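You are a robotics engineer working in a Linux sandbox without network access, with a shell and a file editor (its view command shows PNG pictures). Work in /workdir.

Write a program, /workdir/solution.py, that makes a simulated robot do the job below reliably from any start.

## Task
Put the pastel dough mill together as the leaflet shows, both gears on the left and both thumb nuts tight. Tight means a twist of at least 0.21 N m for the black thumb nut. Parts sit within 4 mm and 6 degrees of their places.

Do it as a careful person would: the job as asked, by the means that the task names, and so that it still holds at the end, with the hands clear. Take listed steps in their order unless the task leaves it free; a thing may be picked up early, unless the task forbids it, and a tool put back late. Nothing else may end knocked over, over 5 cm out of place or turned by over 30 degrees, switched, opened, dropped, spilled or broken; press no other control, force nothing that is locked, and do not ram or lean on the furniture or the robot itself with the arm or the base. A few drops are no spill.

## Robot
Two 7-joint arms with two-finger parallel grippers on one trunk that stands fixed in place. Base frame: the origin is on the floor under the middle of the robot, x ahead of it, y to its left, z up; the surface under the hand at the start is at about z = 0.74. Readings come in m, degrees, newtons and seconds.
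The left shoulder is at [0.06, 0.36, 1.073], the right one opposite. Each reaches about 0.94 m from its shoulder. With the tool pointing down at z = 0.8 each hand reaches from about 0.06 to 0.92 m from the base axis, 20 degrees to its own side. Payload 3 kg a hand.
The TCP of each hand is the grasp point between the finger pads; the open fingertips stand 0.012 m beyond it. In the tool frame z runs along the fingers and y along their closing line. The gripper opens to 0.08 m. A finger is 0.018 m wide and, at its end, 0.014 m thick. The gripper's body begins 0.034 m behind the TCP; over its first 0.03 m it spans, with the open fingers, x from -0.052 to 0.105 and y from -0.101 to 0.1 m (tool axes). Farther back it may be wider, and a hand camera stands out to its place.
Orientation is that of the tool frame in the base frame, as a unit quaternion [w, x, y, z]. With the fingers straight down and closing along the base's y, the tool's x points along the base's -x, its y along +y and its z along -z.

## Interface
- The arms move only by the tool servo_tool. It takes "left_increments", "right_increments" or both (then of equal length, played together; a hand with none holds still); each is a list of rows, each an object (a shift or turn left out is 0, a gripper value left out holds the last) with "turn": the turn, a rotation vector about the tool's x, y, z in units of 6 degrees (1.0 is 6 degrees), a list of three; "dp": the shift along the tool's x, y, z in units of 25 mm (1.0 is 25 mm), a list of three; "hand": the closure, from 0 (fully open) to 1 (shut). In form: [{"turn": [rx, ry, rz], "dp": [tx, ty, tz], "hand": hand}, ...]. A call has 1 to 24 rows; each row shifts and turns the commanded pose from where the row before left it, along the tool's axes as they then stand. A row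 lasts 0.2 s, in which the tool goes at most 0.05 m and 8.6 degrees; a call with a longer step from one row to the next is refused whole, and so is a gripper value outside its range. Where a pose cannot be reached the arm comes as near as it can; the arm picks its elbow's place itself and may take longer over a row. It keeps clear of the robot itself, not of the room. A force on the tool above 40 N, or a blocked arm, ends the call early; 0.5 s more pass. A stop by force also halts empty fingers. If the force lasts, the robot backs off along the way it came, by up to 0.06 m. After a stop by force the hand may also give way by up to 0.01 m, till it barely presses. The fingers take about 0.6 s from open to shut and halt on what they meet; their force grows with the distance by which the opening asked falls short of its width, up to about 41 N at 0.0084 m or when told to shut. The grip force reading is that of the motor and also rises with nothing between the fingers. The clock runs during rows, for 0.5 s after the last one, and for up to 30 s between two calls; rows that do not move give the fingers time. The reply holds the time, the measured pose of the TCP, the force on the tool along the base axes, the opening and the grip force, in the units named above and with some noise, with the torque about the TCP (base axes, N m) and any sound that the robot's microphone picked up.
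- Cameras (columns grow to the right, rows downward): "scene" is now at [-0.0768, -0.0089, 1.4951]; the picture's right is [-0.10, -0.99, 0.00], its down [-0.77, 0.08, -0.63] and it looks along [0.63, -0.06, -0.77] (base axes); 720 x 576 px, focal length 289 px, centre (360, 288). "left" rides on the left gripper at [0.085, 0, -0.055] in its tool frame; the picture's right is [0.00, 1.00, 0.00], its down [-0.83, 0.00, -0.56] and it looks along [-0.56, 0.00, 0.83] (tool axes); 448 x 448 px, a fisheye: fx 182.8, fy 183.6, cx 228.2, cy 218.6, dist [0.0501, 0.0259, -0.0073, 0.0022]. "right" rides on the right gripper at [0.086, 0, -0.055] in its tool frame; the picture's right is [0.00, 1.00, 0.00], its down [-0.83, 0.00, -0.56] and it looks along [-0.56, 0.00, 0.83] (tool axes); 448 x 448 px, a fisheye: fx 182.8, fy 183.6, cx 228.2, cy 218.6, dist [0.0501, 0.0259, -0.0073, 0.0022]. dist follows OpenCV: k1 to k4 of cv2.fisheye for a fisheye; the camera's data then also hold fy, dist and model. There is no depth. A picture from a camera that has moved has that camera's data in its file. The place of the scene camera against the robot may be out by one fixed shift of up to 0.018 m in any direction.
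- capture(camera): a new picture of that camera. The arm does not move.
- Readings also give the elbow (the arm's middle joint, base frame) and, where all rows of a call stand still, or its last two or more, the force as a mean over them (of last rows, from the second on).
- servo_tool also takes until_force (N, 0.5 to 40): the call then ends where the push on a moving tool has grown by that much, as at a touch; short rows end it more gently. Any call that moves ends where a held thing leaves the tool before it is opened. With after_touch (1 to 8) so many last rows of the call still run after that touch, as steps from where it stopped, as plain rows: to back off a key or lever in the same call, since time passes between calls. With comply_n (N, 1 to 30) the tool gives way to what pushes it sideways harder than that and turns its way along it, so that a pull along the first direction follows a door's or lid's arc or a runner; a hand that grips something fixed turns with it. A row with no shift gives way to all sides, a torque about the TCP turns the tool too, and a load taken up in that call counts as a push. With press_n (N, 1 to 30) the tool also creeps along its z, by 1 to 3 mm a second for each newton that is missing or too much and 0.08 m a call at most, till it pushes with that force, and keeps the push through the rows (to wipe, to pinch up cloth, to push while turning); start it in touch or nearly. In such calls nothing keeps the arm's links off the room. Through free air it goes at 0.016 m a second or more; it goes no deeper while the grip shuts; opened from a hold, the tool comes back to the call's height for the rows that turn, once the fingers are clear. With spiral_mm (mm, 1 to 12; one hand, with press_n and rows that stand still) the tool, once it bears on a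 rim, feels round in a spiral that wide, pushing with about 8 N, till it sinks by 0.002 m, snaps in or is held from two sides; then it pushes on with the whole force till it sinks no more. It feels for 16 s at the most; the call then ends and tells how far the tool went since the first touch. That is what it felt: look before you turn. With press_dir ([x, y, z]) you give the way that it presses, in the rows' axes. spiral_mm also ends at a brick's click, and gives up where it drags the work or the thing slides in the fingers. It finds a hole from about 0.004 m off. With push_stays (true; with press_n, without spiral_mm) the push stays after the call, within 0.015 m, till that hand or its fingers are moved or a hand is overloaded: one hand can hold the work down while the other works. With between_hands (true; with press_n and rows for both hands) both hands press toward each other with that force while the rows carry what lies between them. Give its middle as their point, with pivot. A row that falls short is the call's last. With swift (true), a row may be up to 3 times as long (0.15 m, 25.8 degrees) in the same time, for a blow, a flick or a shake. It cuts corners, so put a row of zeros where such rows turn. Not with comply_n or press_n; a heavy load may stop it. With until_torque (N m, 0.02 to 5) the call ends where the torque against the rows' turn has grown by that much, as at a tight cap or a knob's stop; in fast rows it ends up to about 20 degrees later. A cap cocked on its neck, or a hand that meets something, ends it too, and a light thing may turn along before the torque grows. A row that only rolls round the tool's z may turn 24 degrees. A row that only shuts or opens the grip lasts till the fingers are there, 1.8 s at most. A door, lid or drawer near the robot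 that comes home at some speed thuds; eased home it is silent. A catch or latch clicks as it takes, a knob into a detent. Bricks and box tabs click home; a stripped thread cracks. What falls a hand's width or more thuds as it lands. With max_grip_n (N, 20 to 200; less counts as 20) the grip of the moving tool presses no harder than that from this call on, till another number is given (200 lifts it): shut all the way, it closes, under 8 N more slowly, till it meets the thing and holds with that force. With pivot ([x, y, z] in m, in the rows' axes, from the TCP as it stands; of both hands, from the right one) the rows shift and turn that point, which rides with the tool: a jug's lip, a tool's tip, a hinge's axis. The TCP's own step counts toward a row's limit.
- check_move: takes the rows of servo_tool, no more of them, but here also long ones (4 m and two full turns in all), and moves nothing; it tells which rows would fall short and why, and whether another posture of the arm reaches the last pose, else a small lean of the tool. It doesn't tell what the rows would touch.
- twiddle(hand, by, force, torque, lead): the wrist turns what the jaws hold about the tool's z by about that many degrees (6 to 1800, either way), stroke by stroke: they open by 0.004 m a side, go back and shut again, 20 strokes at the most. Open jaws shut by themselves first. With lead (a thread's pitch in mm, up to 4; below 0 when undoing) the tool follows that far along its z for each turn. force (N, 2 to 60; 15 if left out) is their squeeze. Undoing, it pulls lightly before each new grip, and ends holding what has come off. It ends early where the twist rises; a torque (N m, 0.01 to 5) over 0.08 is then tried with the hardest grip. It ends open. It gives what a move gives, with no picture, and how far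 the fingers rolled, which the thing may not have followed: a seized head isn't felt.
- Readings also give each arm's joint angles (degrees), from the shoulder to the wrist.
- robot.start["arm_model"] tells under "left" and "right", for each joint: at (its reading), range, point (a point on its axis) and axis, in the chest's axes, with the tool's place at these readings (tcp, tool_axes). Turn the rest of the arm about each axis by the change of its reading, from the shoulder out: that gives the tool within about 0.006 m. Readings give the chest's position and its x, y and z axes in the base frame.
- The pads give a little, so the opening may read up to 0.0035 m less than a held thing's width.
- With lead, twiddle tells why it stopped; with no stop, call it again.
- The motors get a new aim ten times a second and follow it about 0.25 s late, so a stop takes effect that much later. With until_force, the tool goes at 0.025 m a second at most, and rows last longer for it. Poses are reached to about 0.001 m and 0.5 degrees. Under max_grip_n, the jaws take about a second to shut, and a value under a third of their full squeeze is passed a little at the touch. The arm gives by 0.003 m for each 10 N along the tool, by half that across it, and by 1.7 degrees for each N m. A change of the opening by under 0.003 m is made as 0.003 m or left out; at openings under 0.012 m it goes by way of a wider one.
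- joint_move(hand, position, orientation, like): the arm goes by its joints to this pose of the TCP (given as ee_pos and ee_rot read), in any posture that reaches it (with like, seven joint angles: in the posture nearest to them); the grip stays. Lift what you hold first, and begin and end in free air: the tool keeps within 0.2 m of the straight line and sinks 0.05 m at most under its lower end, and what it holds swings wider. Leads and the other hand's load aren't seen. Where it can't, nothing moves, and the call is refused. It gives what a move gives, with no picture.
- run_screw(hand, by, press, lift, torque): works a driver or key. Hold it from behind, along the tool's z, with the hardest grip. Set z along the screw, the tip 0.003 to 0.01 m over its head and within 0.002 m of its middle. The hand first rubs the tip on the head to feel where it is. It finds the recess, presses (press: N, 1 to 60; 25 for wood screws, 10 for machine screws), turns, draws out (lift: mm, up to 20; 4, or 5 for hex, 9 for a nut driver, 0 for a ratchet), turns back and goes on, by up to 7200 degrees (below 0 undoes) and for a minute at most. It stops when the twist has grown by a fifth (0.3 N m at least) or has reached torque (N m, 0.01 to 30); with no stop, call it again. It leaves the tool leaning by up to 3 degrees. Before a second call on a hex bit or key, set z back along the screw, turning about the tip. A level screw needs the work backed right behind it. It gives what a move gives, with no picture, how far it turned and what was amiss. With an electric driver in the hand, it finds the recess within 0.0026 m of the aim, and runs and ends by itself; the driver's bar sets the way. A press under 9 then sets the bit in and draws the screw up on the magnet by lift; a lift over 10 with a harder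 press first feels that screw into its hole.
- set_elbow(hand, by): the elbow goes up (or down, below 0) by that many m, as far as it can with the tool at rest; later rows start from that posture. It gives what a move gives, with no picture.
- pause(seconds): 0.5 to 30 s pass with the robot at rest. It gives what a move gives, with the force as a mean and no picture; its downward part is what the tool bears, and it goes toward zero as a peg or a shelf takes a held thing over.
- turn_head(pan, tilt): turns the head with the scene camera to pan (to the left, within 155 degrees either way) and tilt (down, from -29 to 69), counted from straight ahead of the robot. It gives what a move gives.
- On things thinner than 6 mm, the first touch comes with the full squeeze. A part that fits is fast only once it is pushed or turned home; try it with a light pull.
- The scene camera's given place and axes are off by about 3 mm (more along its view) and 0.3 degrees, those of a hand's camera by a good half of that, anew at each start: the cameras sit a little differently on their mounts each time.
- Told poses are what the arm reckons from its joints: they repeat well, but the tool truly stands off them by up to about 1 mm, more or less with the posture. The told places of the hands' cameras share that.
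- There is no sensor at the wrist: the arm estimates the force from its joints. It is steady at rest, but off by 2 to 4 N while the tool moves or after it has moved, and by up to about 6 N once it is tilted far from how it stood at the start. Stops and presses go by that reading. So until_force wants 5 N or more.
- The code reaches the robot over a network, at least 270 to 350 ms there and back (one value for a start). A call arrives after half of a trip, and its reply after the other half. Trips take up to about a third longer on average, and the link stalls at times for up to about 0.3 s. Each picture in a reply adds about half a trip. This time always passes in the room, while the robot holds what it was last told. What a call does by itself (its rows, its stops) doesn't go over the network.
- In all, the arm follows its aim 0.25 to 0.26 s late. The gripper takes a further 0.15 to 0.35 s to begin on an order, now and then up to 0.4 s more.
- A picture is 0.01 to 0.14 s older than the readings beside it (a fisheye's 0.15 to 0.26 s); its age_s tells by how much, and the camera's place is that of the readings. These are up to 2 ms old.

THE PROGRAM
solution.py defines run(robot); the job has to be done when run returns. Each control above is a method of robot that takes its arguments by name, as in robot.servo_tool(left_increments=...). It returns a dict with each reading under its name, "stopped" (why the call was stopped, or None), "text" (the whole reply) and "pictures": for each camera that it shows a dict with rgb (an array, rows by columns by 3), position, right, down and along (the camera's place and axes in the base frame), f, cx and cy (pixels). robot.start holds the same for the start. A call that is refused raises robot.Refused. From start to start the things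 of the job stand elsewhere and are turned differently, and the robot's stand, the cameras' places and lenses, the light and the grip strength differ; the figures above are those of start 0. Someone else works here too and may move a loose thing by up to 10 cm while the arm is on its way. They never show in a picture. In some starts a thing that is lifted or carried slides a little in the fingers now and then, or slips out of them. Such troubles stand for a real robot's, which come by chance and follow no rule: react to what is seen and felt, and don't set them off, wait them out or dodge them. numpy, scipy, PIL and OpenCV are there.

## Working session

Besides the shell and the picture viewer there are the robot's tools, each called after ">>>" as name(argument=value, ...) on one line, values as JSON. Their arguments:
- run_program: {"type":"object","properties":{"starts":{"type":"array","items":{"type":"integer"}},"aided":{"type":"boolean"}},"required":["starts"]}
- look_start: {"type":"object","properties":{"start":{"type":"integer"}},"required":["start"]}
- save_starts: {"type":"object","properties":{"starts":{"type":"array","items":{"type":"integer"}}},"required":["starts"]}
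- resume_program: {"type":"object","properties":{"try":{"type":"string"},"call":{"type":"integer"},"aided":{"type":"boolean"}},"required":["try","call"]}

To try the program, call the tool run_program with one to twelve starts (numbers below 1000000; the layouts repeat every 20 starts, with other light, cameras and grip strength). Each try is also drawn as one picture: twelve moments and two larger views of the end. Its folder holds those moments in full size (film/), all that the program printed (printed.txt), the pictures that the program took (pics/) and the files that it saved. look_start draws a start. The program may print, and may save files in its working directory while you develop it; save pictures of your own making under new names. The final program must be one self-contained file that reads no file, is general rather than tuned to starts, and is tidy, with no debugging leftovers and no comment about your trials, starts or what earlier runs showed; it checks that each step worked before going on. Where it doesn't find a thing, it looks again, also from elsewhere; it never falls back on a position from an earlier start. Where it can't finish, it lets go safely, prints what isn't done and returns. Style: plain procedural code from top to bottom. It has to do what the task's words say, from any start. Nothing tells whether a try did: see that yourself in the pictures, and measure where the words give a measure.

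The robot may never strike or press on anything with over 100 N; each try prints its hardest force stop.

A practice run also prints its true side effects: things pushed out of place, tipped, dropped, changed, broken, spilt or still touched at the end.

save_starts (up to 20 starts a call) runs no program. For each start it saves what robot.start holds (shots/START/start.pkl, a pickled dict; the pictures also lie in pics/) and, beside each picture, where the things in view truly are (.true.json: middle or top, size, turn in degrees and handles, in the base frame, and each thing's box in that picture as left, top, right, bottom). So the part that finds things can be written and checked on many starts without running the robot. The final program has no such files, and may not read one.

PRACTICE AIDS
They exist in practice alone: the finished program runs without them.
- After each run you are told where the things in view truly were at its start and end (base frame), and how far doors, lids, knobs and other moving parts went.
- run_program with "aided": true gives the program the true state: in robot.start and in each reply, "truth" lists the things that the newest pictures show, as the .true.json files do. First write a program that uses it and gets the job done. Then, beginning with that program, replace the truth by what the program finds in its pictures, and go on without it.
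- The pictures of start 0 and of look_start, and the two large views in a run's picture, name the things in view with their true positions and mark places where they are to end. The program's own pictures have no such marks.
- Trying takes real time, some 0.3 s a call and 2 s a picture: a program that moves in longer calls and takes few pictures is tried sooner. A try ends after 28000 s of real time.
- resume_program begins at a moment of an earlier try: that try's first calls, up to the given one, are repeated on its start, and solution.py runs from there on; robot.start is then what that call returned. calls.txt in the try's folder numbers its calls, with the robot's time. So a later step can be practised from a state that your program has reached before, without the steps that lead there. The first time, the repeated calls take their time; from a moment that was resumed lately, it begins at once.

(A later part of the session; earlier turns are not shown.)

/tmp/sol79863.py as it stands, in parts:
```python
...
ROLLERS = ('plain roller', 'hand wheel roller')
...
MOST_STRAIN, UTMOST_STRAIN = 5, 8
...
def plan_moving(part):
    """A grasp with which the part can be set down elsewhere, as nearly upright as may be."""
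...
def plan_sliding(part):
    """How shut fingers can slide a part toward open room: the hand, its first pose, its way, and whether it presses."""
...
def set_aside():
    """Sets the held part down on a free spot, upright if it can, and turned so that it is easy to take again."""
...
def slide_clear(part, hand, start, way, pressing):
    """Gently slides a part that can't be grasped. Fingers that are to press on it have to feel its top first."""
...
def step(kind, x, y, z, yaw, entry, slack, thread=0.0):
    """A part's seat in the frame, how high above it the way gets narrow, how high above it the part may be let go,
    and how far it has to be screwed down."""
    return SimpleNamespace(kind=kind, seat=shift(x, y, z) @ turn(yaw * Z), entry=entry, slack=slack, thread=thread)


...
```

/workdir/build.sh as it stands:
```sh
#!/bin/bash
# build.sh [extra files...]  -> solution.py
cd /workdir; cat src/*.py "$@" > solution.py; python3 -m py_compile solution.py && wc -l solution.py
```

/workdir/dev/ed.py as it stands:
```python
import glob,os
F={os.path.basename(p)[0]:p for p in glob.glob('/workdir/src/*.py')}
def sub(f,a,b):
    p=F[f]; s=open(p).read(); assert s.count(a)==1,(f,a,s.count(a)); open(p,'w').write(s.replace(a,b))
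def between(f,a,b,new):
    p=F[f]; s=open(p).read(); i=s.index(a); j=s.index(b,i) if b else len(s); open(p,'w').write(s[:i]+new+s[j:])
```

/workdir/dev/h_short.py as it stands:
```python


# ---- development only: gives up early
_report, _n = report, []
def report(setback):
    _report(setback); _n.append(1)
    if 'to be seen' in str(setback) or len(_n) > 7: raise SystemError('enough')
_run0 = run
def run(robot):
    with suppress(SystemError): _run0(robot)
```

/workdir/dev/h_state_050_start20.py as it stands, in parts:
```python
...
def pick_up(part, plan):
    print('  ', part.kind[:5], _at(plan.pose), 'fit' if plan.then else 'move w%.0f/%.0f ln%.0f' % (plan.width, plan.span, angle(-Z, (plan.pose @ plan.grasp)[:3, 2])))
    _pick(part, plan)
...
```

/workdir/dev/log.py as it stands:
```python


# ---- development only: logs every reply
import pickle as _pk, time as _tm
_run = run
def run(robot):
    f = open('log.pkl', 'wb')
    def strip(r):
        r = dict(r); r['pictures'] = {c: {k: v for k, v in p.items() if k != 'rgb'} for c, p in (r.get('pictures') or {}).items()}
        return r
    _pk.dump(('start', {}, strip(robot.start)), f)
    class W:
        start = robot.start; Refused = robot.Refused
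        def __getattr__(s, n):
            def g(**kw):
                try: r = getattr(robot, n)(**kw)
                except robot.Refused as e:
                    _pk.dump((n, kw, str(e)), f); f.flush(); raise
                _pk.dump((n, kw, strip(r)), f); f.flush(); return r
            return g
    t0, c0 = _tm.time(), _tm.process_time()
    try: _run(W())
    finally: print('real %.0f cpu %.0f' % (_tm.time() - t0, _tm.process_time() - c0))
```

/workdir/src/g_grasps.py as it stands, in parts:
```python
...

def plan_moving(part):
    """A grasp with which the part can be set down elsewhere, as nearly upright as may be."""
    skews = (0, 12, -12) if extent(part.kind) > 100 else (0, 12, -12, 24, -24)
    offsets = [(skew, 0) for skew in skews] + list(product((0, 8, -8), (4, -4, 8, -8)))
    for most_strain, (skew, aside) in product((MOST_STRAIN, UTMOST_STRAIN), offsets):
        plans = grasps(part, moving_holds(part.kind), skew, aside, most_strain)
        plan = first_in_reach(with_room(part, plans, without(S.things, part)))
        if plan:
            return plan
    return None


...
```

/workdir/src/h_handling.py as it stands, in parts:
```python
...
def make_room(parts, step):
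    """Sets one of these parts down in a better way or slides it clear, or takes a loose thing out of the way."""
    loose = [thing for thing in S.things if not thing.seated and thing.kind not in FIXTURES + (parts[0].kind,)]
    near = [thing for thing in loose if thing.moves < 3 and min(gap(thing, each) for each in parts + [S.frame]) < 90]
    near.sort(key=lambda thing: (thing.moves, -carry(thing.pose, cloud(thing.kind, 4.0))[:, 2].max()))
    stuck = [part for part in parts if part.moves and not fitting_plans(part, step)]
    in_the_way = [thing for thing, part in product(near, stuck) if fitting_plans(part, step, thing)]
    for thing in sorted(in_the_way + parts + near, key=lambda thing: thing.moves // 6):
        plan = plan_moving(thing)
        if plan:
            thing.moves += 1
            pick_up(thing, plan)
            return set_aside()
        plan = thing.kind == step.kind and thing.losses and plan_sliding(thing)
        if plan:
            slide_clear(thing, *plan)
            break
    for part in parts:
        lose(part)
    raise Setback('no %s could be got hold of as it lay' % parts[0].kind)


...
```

```bash
cd /workdir; cat > /tmp/e.py <<'E'
exec(open('/workdir/dev/ed.py').read())
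sub('g','''def plan_moving(part):
    """A grasp with which the part can be set down elsewhere, as nearly upright as may be."""
''','''def plan_moving(part, square=False):
    """A grasp with which the part can be set down elsewhere, as nearly upright as may be. Unless it has to be
    square, a grasp that pulls the part straight will do."""
''')
sub('g',"product((MOST_STRAIN, UTMOST_STRAIN), offsets):","product((MOST_STRAIN, UTMOST_STRAIN), offsets[:1] if square else offsets):")
sub('h','''        plan = plan_moving(thing)
        if plan:
            thing.moves += 1
            pick_up(thing, plan)
            return set_aside()
        plan = thing.kind == step.kind and thing.losses and plan_sliding(thing)
        if plan:
            slide_clear(thing, *plan)
            break
''','''        slide = thing.kind == step.kind and thing.losses and plan_sliding(thing)
        rather_slide = slide and thing.moves < 5 and thing.kind not in ROLLERS + ('flour pan',)
        plan = plan_moving(thing, square=rather_slide)
        if plan:
            thing.moves += 1
            pick_up(thing, plan)
            return set_aside()
        if slide:
            slide_clear(thing, *slide)
            break
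''')
E
python3 /tmp/e.py; sed -i 's/len(_n) > 7/len(_n) > 12/' dev/h_short.py; ./build.sh dev/h_state_050_start20.py dev/h_short.py dev/log.py; awk 'length>120' src/*.py
```

```text
1757 solution.py
```

>>> resume_program(try="runs/047_start20", call=521, aided=true)

```text
start 20: the program ran to its end; ended at 1783 s after 134 calls; force stops 0; side effects: none; picture: runs/062_start20/film.png
truly, at the start (base frame, m): flour pan middle [0.372, 0.304, 0.751], turned -85.0 degrees; bottom bearing middle [0.49, 0.195, 0.751], turned 35.0 degrees; bottom bearing middle [0.546, 0.167, 0.751], turned 28.0 degrees; hand wheel roller middle [0.667, -0.099, 0.769], turned 97.0 degrees; spacer block middle [0.401, 0.182, 0.761], turned -156.0 degrees; spacer block middle [0.521, 0.374, 0.761], turned -116.0 degrees; plain roller middle [0.471, -0.294, 0.78], turned -78.0 degrees; top bearing middle [0.632, 0.18, 0.761], turned -107.0 degrees; top bearing middle [0.599, 0.286, 0.761], turned 8.0 degrees; top plate middle [0.429, -0.052, 0.758], turned -91.0 degrees; black thumb nut middle [0.391, -0.19, 0.752], turned -162.0 degrees; black thumb nut middle [0.369, -0.409, 0.752], turned -163.0 degrees; roller rest middle [0.512, -0.293, 0.761], turned -78.0 degrees; leaflet middle [0.797, 0.286, 0.873], turned -94.0 degrees; wooden rest middle [0.429, -0.052, 0.747], turned -91.0 degrees
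truly, at the end (base frame, m): flour pan middle [0.558, -0.05, 0.759], turned -91.0 degrees; hand wheel roller middle [0.559, -0.064, 0.802], turned -90.0 degrees; spacer block middle [0.558, 0.026, 0.823], turned -90.0 degrees; spacer block middle [0.558, -0.125, 0.823], turned -90.0 degrees; plain roller middle [0.558, -0.042, 0.844], turned -90.0 degrees; top bearing middle [0.558, 0.025, 0.865], turned 89.0 degrees; top bearing middle [0.558, -0.125, 0.865], turned 91.0 degrees; top plate middle [0.472, -0.119, 0.762], turned -88.0 degrees; black thumb nut middle [0.601, -0.5, 0.752], turned -93.0 degrees; black thumb nut middle [0.369, -0.409, 0.752], turned -163.0 degrees; wooden rest middle [0.422, -0.063, 0.747], turned -102.0 degrees; roller rest middle [0.512, -0.295, 0.761], turned -78.0 degrees
At 1228 s, no top plate could be got hold of as it lay.
   thumb -167,-141,1 up-0.0,-0.0,1.0 move w31/31 ln8
   top p -89,-73,16 up-0.1,0.1,1.0 move w58/58 ln22
At 1336 s, the hand has no room at the top plate.
   top p -89,-73,17 up-0.1,0.2,1.0 move w58/58 ln24
At 1366 s, the hand has no room at the top plate.
At 1403 s, no top plate could be got hold of as it lay.
At 1432 s, no top plate could be got hold of as it lay.
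At 1476 s, no top plate could be got hold of as it lay.
At 1520 s, no top plate could be got hold of as it lay.
At 1564 s, no top plate could be got hold of as it lay.
At 1607 s, no top plate could be got hold of as it lay.
At 1651 s, no top plate could be got hold of as it lay.
At 1695 s, no top plate could be got hold of as it lay.
At 1738 s, no top plate could be got hold of as it lay.
At 1782 s, no top plate could be got hold of as it lay.
real 1119 cpu 601
```

```bash
cd /workdir; ls; wc -l src/*.py; diff -rq src old/src_053; cat build.sh
```

```text
__pycache__
build.sh
dev
old
pics
runs
shots
solution.py
src
start0
viz
  228 src/a_shapes.py
  166 src/b_pictures.py
  294 src/c_matching.py
  215 src/e_moving.py
  176 src/f_stock.py
  255 src/g_grasps.py
  285 src/h_handling.py
   78 src/i_job.py
 1697 total
Files src/f_stock.py and old/src_053/f_stock.py differ
Files src/g_grasps.py and old/src_053/g_grasps.py differ
Files src/h_handling.py and old/src_053/h_handling.py differ
#!/bin/bash
# build.sh [extra files...]  -> solution.py
cd /workdir; cat src/*.py "$@" > solution.py; python3 -m py_compile solution.py && wc -l solution.py
```

```bash
cd /workdir; diff -ru old/src_053 src
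```

```text
diff -ru old/src_053/f_stock.py src/f_stock.py
--- old/src_053/f_stock.py	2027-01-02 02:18:39.265679400 +0000
+++ src/f_stock.py	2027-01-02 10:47:28.335740307 +0000
@@ -151,6 +151,15 @@
             S.missing, S.things, views = without(S.missing, thing), S.things + found, among(views, found)
 
 
+def refit_rests(views):
+    """The wooden rests are light, so a part that fell or slid may have shifted them."""
+    for rest in all_of('plate rest') + all_of('roller rest'):
+        between = among(views, without(S.things, rest))
+        mark, pose = best_match(rest.kind, [rest.pose, climb(rest.kind, between, rest.pose, 100)], between)
+        if mark > max(pass_mark(rest.kind), grade(rest.kind, rest.pose, between) + 0.1):
+            rest.pose = pose
+
+
 def take_stock():
     """Looks for the missing things: round where they were last, then all over the table."""
     for thing in S.missing:
@@ -159,6 +168,7 @@
             views = look_round(nearer_hand(place), place, 190)
             recheck(views)
             search(views)
+            refit_rests(views)
     for yaw in (70, 0):
         if any(thing.kind not in FIXTURES for thing in S.missing):
             views = survey(yaw)
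diff -ru old/src_053/g_grasps.py src/g_grasps.py
--- old/src_053/g_grasps.py	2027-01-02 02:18:39.266314301 +0000
+++ src/g_grasps.py	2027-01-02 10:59:48.898402718 +0000
@@ -13,7 +13,6 @@
     'top plate': (58, (5, 14), (0, -10, 10, -20, 20)),
     'thumb nut': (31, (23,), (0,)),
 }
-PUSH = 70
 
 
 def suits(kind, grasp, width):
@@ -197,11 +196,12 @@
     return with_room(part, plans, others)
 
 
-def plan_moving(part):
-    """A grasp with which the part can be set down elsewhere, as nearly upright as may be."""
+def plan_moving(part, square=False):
+    """A grasp with which the part can be set down elsewhere, as nearly upright as may be. Unless it has to be
+    square, a grasp that pulls the part straight will do."""
     skews = (0, 12, -12) if extent(part.kind) > 100 else (0, 12, -12, 24, -24)
     offsets = [(skew, 0) for skew in skews] + list(product((0, 8, -8), (4, -4, 8, -8)))
-    for most_strain, (skew, aside) in product((MOST_STRAIN, UTMOST_STRAIN), offsets):
+    for most_strain, (skew, aside) in product((MOST_STRAIN, UTMOST_STRAIN), offsets[:1] if square else offsets):
         plans = grasps(part, moving_holds(part.kind), skew, aside, most_strain)
         plan = first_in_reach(with_room(part, plans, without(S.things, part)))
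         if plan:
@@ -209,27 +209,47 @@
     return None
 
 
-def plan_pushing(part):
-    """A hand and its path, on which the shut fingers push a part over the table toward open room."""
-    under, heights, room = (height_map(without(S.things, part), margin) for margin in (0, 3, 120))
+def sunk(heights, points):
+    return points[..., 2] < heights[map_cells(points)] - 3
+
+
+def free_lanes(part):
+    """The shifts by which a part that lies low can slide without running into anything, toward most room first."""
+    under, close, wide = (height_map(without(S.things, part), margin) for margin in (0, 3, 10))
     points, centre = carry(part.pose, cloud(part.kind, 4.0)), carry(part.pose, middle(part.kind))
-    spots = grid((550, 0), (200, 450), 20)
-    spots = spots[on_table(spots, 80) & (room[map_cells(spots)] < 47)]
-    lanes = [shift(*centre[:2]) @ turn(yaw * Z) for yaw in range(0, 360, 6)]
-    lanes = [lane for lane in lanes if len(spots) and centre[2] < 35 and all(
-        headroom(under, points + k * lane[:3, 0]) > headroom(under, points) - 3 for k in range(10, PUSH + 1, 10))]
-    found = []
-    for lane, hand, roll, lean in product(lanes, SIDE, range(0, 360, 90), (0, -20, 20)):
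-        along, across, up = carry(inv(lane), points).T
-        rear = along[np.abs(across) < 14].min()
-        level = max(up[(np.abs(across) < 14) & (along < rear + 6)].min(), 2)
-        start = lane @ shift(rear - 24, 0, level + 14) @ turn(roll * Z) @ DOWN @ turn(lean * Y)
-        path = [shift(*k * lane[:3, 0]) @ start for k in np.linspace(0, PUSH + 12, 5)]
-        effort = strain(hand, start)
-        if effort < MOST_STRAIN and all(headroom(heights, arm_points(hand, T, 0)) > 1 for T in path):
-            found.append((norm(spots - carry(lane, PUSH * X)).min() / 20 + effort + abs(lean) / 20, hand, path))
-    for _, hand, path in sorted(found, key=lambda option: option[0])[:12]:
-        park(OTHER[hand])
-        if within_reach(hand, [shift(z=150) @ path[0], path[0], path[-1]]):
-            return hand, path
-    return None, None
+    points, crowd = points[~sunk(close, points)], cv2.GaussianBlur(wide, (0, 0), 25)
+    lanes = [length * turn(yaw * Z)[:3, 0] for length, yaw in product((45, 70), range(0, 360, 6))]
+    lanes = [way for way in lanes if centre[2] < 35 and on_table(centre + way, 70)
+             and all(sunk(under, points + k * way).sum() < len(points) / 100 for k in np.linspace(0, 1, 8))]
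+    return sorted(lanes, key=lambda way: crowd[map_cells(centre + way)] + norm((centre + way)[:2] - (550, 0)) / 40)
+
+
+def touching_spots(part, way):
+    """Where the fingertips can slide a part this way: (the spot, their own way, whether they press down).
+    A small part follows when they press on its top. Behind a part they stay so low that it can't get under them."""
+    points, ahead = carry(part.pose, cloud(part.kind, 2.0)), way / norm(way)
+    centre = carry(part.pose, middle(part.kind)) * (1, 1, 0)
+    along, across, up = ((points - centre) @ np.c_[ahead, np.cross(Z, ahead), Z]).T
+    top, rear = points[up > up.max() - 2], along[np.abs(across) < 14].min()
+    on_top = [(top[norm(top - top.mean(0) - lead * ahead).argmin()], way, True) for lead in (6, 30)]
+    behind = [(centre + (rear - 26) * ahead + height * Z, way + 12 * ahead, False) for height in (2, 10)]
+    return on_top + behind if extent(part.kind) < 100 else behind
+
+
+def plan_sliding(part):
+    """How shut fingers can slide a part toward open room: the hand, its first pose, its way, and whether it presses."""
+    heights, own = height_map(without(S.things, part), 3), height_map([part], 2)
+    for lane in free_lanes(part):
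+        for spot, way, pressing in touching_spots(part, lane):
+            options = []
+            for hand, yaw, lean in product(SIDE, range(0, 360, 15), (0, -20, 20, -35, 35)):
+                T = shift(*spot) @ turn(yaw * Z) @ DOWN @ turn(lean * Y) @ shift(9 * np.sign(lean), 0, -12)
+                path = (arm_points(hand, shift(*k * way) @ T, 0) for k in np.linspace(0, 1, 5))
+                if (strain(hand, T) < UTMOST_STRAIN and all(headroom(heights, points) > 1 for points in path)
+                        and headroom(own, arm_points(hand, T, 0)) > -3):
+                    options.append((strain(hand, T) + abs(lean) / 20, hand, T))
+            for _, hand, T in sorted(options, key=lambda option: option[0])[:3]:
+                park(OTHER[hand])
+                if within_reach(hand, [shift(z=150) @ T, T, shift(*way) @ T]):
+                    return hand, T, way, pressing
+    return None
diff -ru old/src_053/h_handling.py src/h_handling.py
--- old/src_053/h_handling.py	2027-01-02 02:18:39.266333601 +0000
+++ src/h_handling.py	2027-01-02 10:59:48.898587128 +0000
@@ -202,32 +202,37 @@
     part.pose, part.seated = seat, True
 
 
-def push_clear(part):
-    """Pushes a part that can't be grasped some way, gently and with shut fingers, if there is room for that."""
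-    hand, path = plan_pushing(part)
-    if hand:
-        travel(hand, path[0])
-        set_opening(hand, 0)
-        if ease(hand, shift(z=10) @ path[0]) and ease(hand, path[0], 2):
-            ease(hand, path[-1], 3)
-            part.pose = tool(hand) @ inv(path[0]) @ part.pose
-            ease(hand, path[0])
+def slide_clear(part, hand, start, way, pressing):
+    """Gently slides a part that can't be grasped. Fingers that are to press on it have to feel its top first."""
+    part.moves += 1
+    travel(hand, start)
+    set_opening(hand, 0)
+    if ease(hand, shift(z=10) @ start) and ease(hand, shift(z=-8 * pressing) @ start, 2) != pressing:
+        here = tool(hand)
+        forces = dict(press_n=8, press_dir=(-here[2, :3]).tolist(), until_force=20) if pressing else dict(until_force=9)
+        follow(hand, line(here, shift(*way) @ here, 3, 2), **forces)
+        part.pose = shift(*(tool(hand) - here)[:2, 3]) @ part.pose
+        ease(hand, shift(*12 * Z - way / 8) @ tool(hand))
 
 
 def make_room(parts, step):
-    """Sets one of these parts down in a better way, or else takes a loose thing out of the hand's way."""
+    """Sets one of these parts down in a better way or slides it clear, or takes a loose thing out of the way."""
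     loose = [thing for thing in S.things if not thing.seated and thing.kind not in FIXTURES + (parts[0].kind,)]
     near = [thing for thing in loose if thing.moves < 3 and min(gap(thing, each) for each in parts + [S.frame]) < 90]
     near.sort(key=lambda thing: (thing.moves, -carry(thing.pose, cloud(thing.kind, 4.0))[:, 2].max()))
     stuck = [part for part in parts if part.moves and not fitting_plans(part, step)]
     in_the_way = [thing for thing, part in product(near, stuck) if fitting_plans(part, step, thing)]
-    for thing in sorted(in_the_way + parts + near, key=lambda thing: thing.moves // 4):
-        plan = plan_moving(thing)
+    for thing in sorted(in_the_way + parts + near, key=lambda thing: thing.moves // 6):
+        slide = thing.kind == step.kind and thing.losses and plan_sliding(thing)
+        rather_slide = slide and thing.moves < 5 and thing.kind not in ROLLERS + ('flour pan',)
+        plan = plan_moving(thing, square=rather_slide)
         if plan:
             thing.moves += 1
             pick_up(thing, plan)
             return set_aside()
-    push_clear(parts[0])
+        if slide:
+            slide_clear(thing, *slide)
+            break
     for part in parts:
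         lose(part)
     raise Setback('no %s could be got hold of as it lay' % parts[0].kind)
```

```bash
cd /workdir; cp old/solution_053.py solution.py; cat old/src_053/*.py | cmp - solution.py && echo same; wc -l solution.py; ls runs | tail -12
```

```text
same
1662 solution.py
054_start157
054_start158
054_start159
055_start22
055_start33
056_start28
057_start28
058_start36
059_start20
060_start20
061_start20
062_start20
```

>>> run_program(starts=[160])

```text
start 160: the program ran to its end; ended at 1375 s after 511 calls; force stops 0; side effects: none; picture: runs/063_start160/film.png
truly, at the start (base frame, m): flour pan middle [0.372, 0.304, 0.751], turned -85.0 degrees; bottom bearing middle [0.49, 0.195, 0.751], turned 35.0 degrees; bottom bearing middle [0.546, 0.167, 0.751], turned 28.0 degrees; hand wheel roller middle [0.667, -0.099, 0.769], turned 97.0 degrees; spacer block middle [0.401, 0.182, 0.761], turned -156.0 degrees; spacer block middle [0.521, 0.374, 0.761], turned -116.0 degrees; plain roller middle [0.471, -0.295, 0.78], turned -78.0 degrees; top bearing middle [0.632, 0.18, 0.761], turned -107.0 degrees; top bearing middle [0.599, 0.286, 0.761], turned 8.0 degrees; top plate middle [0.429, -0.052, 0.758], turned -91.0 degrees; black thumb nut middle [0.391, -0.191, 0.752], turned -162.0 degrees; black thumb nut middle [0.369, -0.409, 0.752], turned -163.0 degrees; leaflet middle [0.797, 0.285, 0.873], turned -94.0 degrees; roller rest middle [0.511, -0.293, 0.761], turned -78.0 degrees; wooden rest middle [0.429, -0.052, 0.747], turned -91.0 degrees
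truly, at the end (base frame, m): flour pan middle [0.558, -0.05, 0.759], turned -90.0 degrees; bottom bearing middle [0.558, -0.125, 0.791], turned 90.0 degrees; hand wheel roller middle [0.558, -0.067, 0.802], turned -90.0 degrees; spacer block middle [0.558, 0.025, 0.823], turned 90.0 degrees; spacer block middle [0.558, -0.126, 0.823], turned -90.0 degrees; plain roller middle [0.558, -0.044, 0.844], turned -90.0 degrees; top bearing middle [0.558, 0.025, 0.865], turned -89.0 degrees; top bearing middle [0.558, -0.125, 0.865], turned 90.0 degrees; top plate middle [0.557, -0.049, 0.872], turned -90.0 degrees; black thumb nut middle [0.536, 0.025, 0.888], turned 37.0 degrees; black thumb nut middle [0.58, -0.125, 0.888], turned -33.0 degrees
At 122 s, the flour pan slipped out of the fingers.
At 387 s, the hand wheel roller has slid too far in the fingers.
The thumb nut bears a twist of 0.34 N m.
The thumb nut bears a twist of 0.52 N m.
The mill is together.
```

```bash
cd /workdir; cat src/g_grasps.py
```

```text
# ---------------------------------------------------------------- choosing a grasp

# For each part: its width in the fingers, heights of the grasp over its foot, shifts toward the hand's camera.
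FITTING_HOLDS = {
    'flour pan': (56, (20,), (14, 20, 26)),
    'bottom bearing': (21, (19,), (0,)),
    'spacer block': (21, (37,), (0,)),
    'top bearing': (14, (38, 40.5), (0,)),
    'plain roller': (40, (0, 4), range(-26, 51, 8)),
    'hand wheel roller': (40, (0, 4), range(-26, 51, 8)),
    'top plate': (58, (5, 14), (0, -10, 10, -20, 20)),
    'thumb nut': (31, (23,), (0,)),
}


def suits(kind, grasp, width):
    """Whether the hand, at this pose in a part's frame, meets the part with its pads alone."""
    points = carry(inv(grasp), cloud(kind, 2.0))
    return not inside(PALM + WRIST, points - 3 * Z).any() and not inside(fingers(width + 2), points - 1.5 * Z).any()


@lru_cache(None)
def fitting_holds(kind):
    """Grasps from above with which a part can go into the frame: (cost, tool pose in the part's frame, width)."""
    width, heights, shifts = FITTING_HOLDS[kind]
    leans = (0,) if kind == 'thumb nut' else (0, -8, 8, -16, 16, -24, 24)
    yaws = range(0, 360, 30 if kind == 'top bearing' else 180)
    holds = [(abs(lean) / 8 + abs(x) / 20 + (z - heights[0]) / 6 + (yaw % 180 > 0),
              shift(z=z) @ turn(yaw * Z) @ DOWN @ shift(x) @ turn(lean * Y), width)
             for z, x, lean, yaw in product(heights, shifts, leans, yaws)]
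    return [hold for hold in holds if suits(kind, *hold[1:])]


def pinches(kind):
    """Where the fingers can close on a part: (cost, a pose in the part's frame with y along their line, width)."""
    half = middle(kind)[2]
    centre = shift(z={'top bearing': 11, 'thumb nut': 18.5}.get(kind, half))
    width = 21 if kind in BLOCKS else FITTING_HOLDS[kind][0]
    reach = 80 if kind == 'top plate' else 40 * (extent(kind) > 100)
    found = [(abs(x) / 20, shift(x) @ centre, width) for x in range(-reach, reach + 1, 20)]
    if extent(kind) < 100:
        found.append((1, shift(z=half) @ turn(90 * X), 2 * half))
    if kind in BLOCKS:
        found.append((1, centre @ turn(90 * Z), 36))
    if kind == 'top bearing':
        found += [(2, shift(z=34) @ turn(yaw * Z), 14) for yaw in range(0, 180, 30)]
    for x, s in product((0, -20, 20), (-1, 1)) if kind == 'flour pan' else ():
        found += [(2 + abs(x) / 20, shift(x, 26 * s, 11) @ turn(90 * X), 22), (5, shift(x, 26.5 * s, 18), 2)]
    return found


@lru_cache(None)
def moving_holds(kind):
    """Grasps from all sides, for standing a part up or for taking it to a better place."""
    leans = range(-32, 33, 8) if kind in ROLLERS + ('top plate',) else range(0, 360, 8)
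    holds = []
    for (cost, pinch, width), flip, lean, back in product(pinches(kind), (0, 180), leans, (0, 4, 8, 11)):
        grasp = pinch @ turn(flip * Z) @ DOWN @ turn(lean * Y) @ shift(z=-back)
        for cost_down, _, _ in ways_down(kind, inv(grasp))[:1] if suits(kind, grasp, width) else ():
            holds.append((cost + cost_down + back / 8, grasp, width))
    return holds


def stances(part):
    """Poses that all describe the part as it lies, each with a cost."""
    T = part.pose
    if part.kind in ROLLERS:
        level = T @ turn(-np.degrees(np.arctan2(T[2, 1], T[2, 2])) * X)
        return [(abs(roll) / 12, level @ turn(roll * X)) for roll in (0, -8, 8, -16, 16, -24, 24)]
    if nut_on_its_side(part):
        T = T @ turn(np.degrees(np.arctan2(T[2, 1], T[2, 0])) * Z)
        return [(0, T), (0, T @ turn(180 * Z))]
    return [(0, T @ A) for A in alike(part.kind)]


def way_in(T):
    """The way back from a grasp: as nearly straight up as the fingers allow."""
    way = Z - T[2, 1] * T[:3, 1]
    return way / norm(way)


def passes(kind, pose, T, width):
    """Whether the open hand gets past the part itself on its way to a grasp."""
    return all(suits(kind, inv(pose) @ shift(*back * way_in(T)) @ T, width - 6) for back in (0, 12, 24, 36))


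def bites(kind, grasp, width):
    """Whether the hand, at this pose in a part's frame, gets the whole width of the part between its pads."""
    x, y, z = carry(inv(grasp), cloud(kind, 2.0)).T
    between = y[(np.abs(x) < 9) & (z < 9)]
    return len(between) > 0 and np.ptp(between) > width - 4


def can_grasp(heights, plan, T):
    """Whether the hand has room to come down open to the pose T, and to shut there."""
    stages = [(0, plan.opening), (20, plan.opening), (50, plan.opening), (0, plan.width)]
    return all(headroom(heights, arm_points(plan.hand, shift(*back * way_in(T)) @ T, width)) > 1.2
               for back, width in stages)


def drop_at(heights, hand, T, width):
    """How far above the pose T the hand has to let go."""
    return max(0, 2 - headroom(heights, arm_points(hand, T, width + 8)))


def ways_down(kind, grip):
    """The ways to let go of a part so held: (cost, its pose in the fingers, its pose at rest). Upright costs least.
    The flat pan falls onto its foot from a steep slant. Where the fingertips stand out below, it has to fall a bit."""
    found, points = [], cloud(kind, 4.0)
    turns = alike(kind)[::6] if kind == 'thumb nut' else alike(kind)
    for lying, A in product(ways_to_lie(kind, True), turns):
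        at_rest = shift(*-carry(lying @ A, middle(kind))[:2]) @ lying @ A
        tips = [tip * (at_rest @ inv(grip))[:3, 1] for tip in (0, -6, 6, -12, 12)]
        if kind == 'flour pan' and lying[2, 2] == 1:
            tips += [tip * axis for tip, axis in product((-30, 30, -45, 45, -60, 60), (X, Y))]
        for tip in tips:
            pose = turn(tip) @ at_rest
            if (pose @ inv(grip))[2, 2] < -0.55:
                edge = points[carry(pose, points)[:, 2].argmin()]
                pose = resting(kind, shift(*carry(at_rest, edge) - carry(pose, edge)) @ pose)
                T = pose @ inv(grip)
                lowest = carry(T, hand_points(50))[:, 2].min()
                fall = 0 if lowest > 1 else 3.5 - lowest
                cost = 10 * (1 - lying[2, 2]) + min(norm(tip) / 6, 2 + norm(tip) / 60) + 6 * max(0.8 + T[2, 2], 0)
                if fall < 14:
                    found.append((cost + (fall and 25 + fall), shift(z=fall) @ pose, at_rest))
    return sorted(found, key=lambda way: way[0])


def grasps(part, holds, skew=0, aside=0, most_strain=MOST_STRAIN):
    """The grasps among holds that an arm could make on the part as it lies. Where the hand has missed twice, it goes
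    no more. With skew or aside, the fingers come down more nearly level, that many degrees off square and that many
    mm off the middle, and pull the part straight as they shut."""
    found, places = [], {hand: tool(hand)[:2, 3] for hand in SIDE}
    for (stance_cost, pose), (hold_cost, hold, width) in product(stances(part), holds):
        T = pose @ hold
        if T[2, 2] > -0.55:
            continue
        if skew or aside:
            roll = np.clip(np.degrees(np.arctan2(T[2, 1], -T[2, 2])), -10, 10)
            T = spun(T @ turn(roll * X), T[:3, 3], skew) @ shift(y=aside)
        misses = sum(norm(B[:3, 3] - T[:3, 3]) < 8 and abs(B[:3, 1] @ T[:3, 1]) > 0.97 for B in S.misses)
        for hand in SIDE if abs(T[2, 1]) < 0.6 else ():
            effort = strain(hand, T) + 2.5 * misses ** 2
            if effort < most_strain:
                cost = hold_cost + stance_cost + effort + norm(places[hand] - T[:2, 3]) / 1500 + 3 * (1 + T[2, 2])
                found.append(SimpleNamespace(cost=cost, hand=hand, pose=pose, hold=hold, grasp=inv(pose) @ T, then=[],
                                             width=width, span=width + 2 * abs(aside) + abs(skew) / 4))
    return found


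def with_room(part, plans, others):
    """The cheapest of these plans that leave the hand room between the part and the other things."""
    tight, wide = (height_map(others, margin) for margin in (3, 9))
    roomy = []
    for plan in sorted(plans, key=lambda plan: plan.cost):
        T = plan.pose @ plan.grasp
        if len(roomy) == 60 or not bites(part.kind, plan.grasp, plan.width):
            continue
        for heights, play, cost in ((wide, 10, 0), (tight, 8, 1.5), (tight, 4, 3)):
            plan.opening = min(80, plan.span + 2 * play)
            if can_grasp(heights, plan, T) and passes(part.kind, plan.pose, T, plan.opening):
                plan.cost += cost
                roomy.append(plan)
                break
    return sorted(roomy, key=lambda plan: plan.cost)[:20]


def first_in_reach(plans):
    """The first of these plans that the arm can carry out."""
    for plan in plans:
        T = plan.pose @ plan.grasp
        park(OTHER[plan.hand])
        if within_reach(plan.hand, [shift(z=150) @ T, T, shift(z=150) @ T] + plan.then):
            return plan
    return None


def fitting_plans(part, step, removed=None):
    """The grasps with which the part could go straight to its seat, as things lie or with one of them removed."""
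    others = without(without(S.things, part), removed)
    tight, wide = (height_map(others, margin) for margin in (2, 6))
    drops, plans = {}, []
    for plan in grasps(part, fitting_holds(part.kind)):
        T, key = S.frame.pose @ step.seat @ shift(z=step.thread) @ plan.hold, (plan.hand, id(plan.hold))
        if key not in drops:
            drops[key] = [drop_at(heights, plan.hand, T, plan.width) for heights in (tight, wide)]
        drop, wary_drop = drops[key]
        effort = max(strain(plan.hand, T @ turn(roll * Z)) for roll in {0, FIRST_TURN * bool(step.thread)})
        if drop < step.slack - 1 and effort < MOST_STRAIN:
            plan.cost += effort + 2 * (wary_drop > step.slack)
            plan.then = [shift(z=max(drop, 190 - T[2, 3])) @ T, shift(z=drop) @ T]
            plans.append(plan)
    return with_room(part, plans, others)


def plan_moving(part, square=False):
    """A grasp with which the part can be set down elsewhere, as nearly upright as may be. Unless it has to be
    square, a grasp that pulls the part straight will do."""
    skews = (0, 12, -12) if extent(part.kind) > 100 else (0, 12, -12, 24, -24)
    offsets = [(skew, 0) for skew in skews] + list(product((0, 8, -8), (4, -4, 8, -8)))
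    for most_strain, (skew, aside) in product((MOST_STRAIN, UTMOST_STRAIN), offsets[:1] if square else offsets):
        plans = grasps(part, moving_holds(part.kind), skew, aside, most_strain)
        plan = first_in_reach(with_room(part, plans, without(S.things, part)))
        if plan:
            return plan
    return None


def sunk(heights, points):
    return points[..., 2] < heights[map_cells(points)] - 3


def free_lanes(part):
    """The shifts by which a part that lies low can slide without running into anything, toward most room first."""
    under, close, wide = (height_map(without(S.things, part), margin) for margin in (0, 3, 10))
    points, centre = carry(part.pose, cloud(part.kind, 4.0)), carry(part.pose, middle(part.kind))
    points, crowd = points[~sunk(close, points)], cv2.GaussianBlur(wide, (0, 0), 25)
    lanes = [length * turn(yaw * Z)[:3, 0] for length, yaw in product((45, 70), range(0, 360, 6))]
    lanes = [way for way in lanes if centre[2] < 35 and on_table(centre + way, 70)
             and all(sunk(under, points + k * way).sum() < len(points) / 100 for k in np.linspace(0, 1, 8))]
    return sorted(lanes, key=lambda way: crowd[map_cells(centre + way)] + norm((centre + way)[:2] - (550, 0)) / 40)


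def touching_spots(part, way):
    """Where the fingertips can slide a part this way: (the spot, their own way, whether they press down).
    A small part follows when they press on its top. Behind a part they stay so low that it can't get under them."""
    points, ahead = carry(part.pose, cloud(part.kind, 2.0)), way / norm(way)
    centre = carry(part.pose, middle(part.kind)) * (1, 1, 0)
    along, across, up = ((points - centre) @ np.c_[ahead, np.cross(Z, ahead), Z]).T
    top, rear = points[up > up.max() - 2], along[np.abs(across) < 14].min()
    on_top = [(top[norm(top - top.mean(0) - lead * ahead).argmin()], way, True) for lead in (6, 30)]
    behind = [(centre + (rear - 26) * ahead + height * Z, way + 12 * ahead, False) for height in (2, 10)]
    return on_top + behind if extent(part.kind) < 100 else behind


def plan_sliding(part):
    """How shut fingers can slide a part toward open room: the hand, its first pose, its way, and whether it presses."""
    heights, own = height_map(without(S.things, part), 3), height_map([part], 2)
    for lane in free_lanes(part):
        for spot, way, pressing in touching_spots(part, lane):
            options = []
            for hand, yaw, lean in product(SIDE, range(0, 360, 15), (0, -20, 20, -35, 35)):
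                T = shift(*spot) @ turn(yaw * Z) @ DOWN @ turn(lean * Y) @ shift(9 * np.sign(lean), 0, -12)
                path = (arm_points(hand, shift(*k * way) @ T, 0) for k in np.linspace(0, 1, 5))
                if (strain(hand, T) < UTMOST_STRAIN and all(headroom(heights, points) > 1 for points in path)
                        and headroom(own, arm_points(hand, T, 0)) > -3):
                    options.append((strain(hand, T) + abs(lean) / 20, hand, T))
            for _, hand, T in sorted(options, key=lambda option: option[0])[:3]:
                park(OTHER[hand])
                if within_reach(hand, [shift(z=150) @ T, T, shift(*way) @ T]):
                    return hand, T, way, pressing
    return None
```

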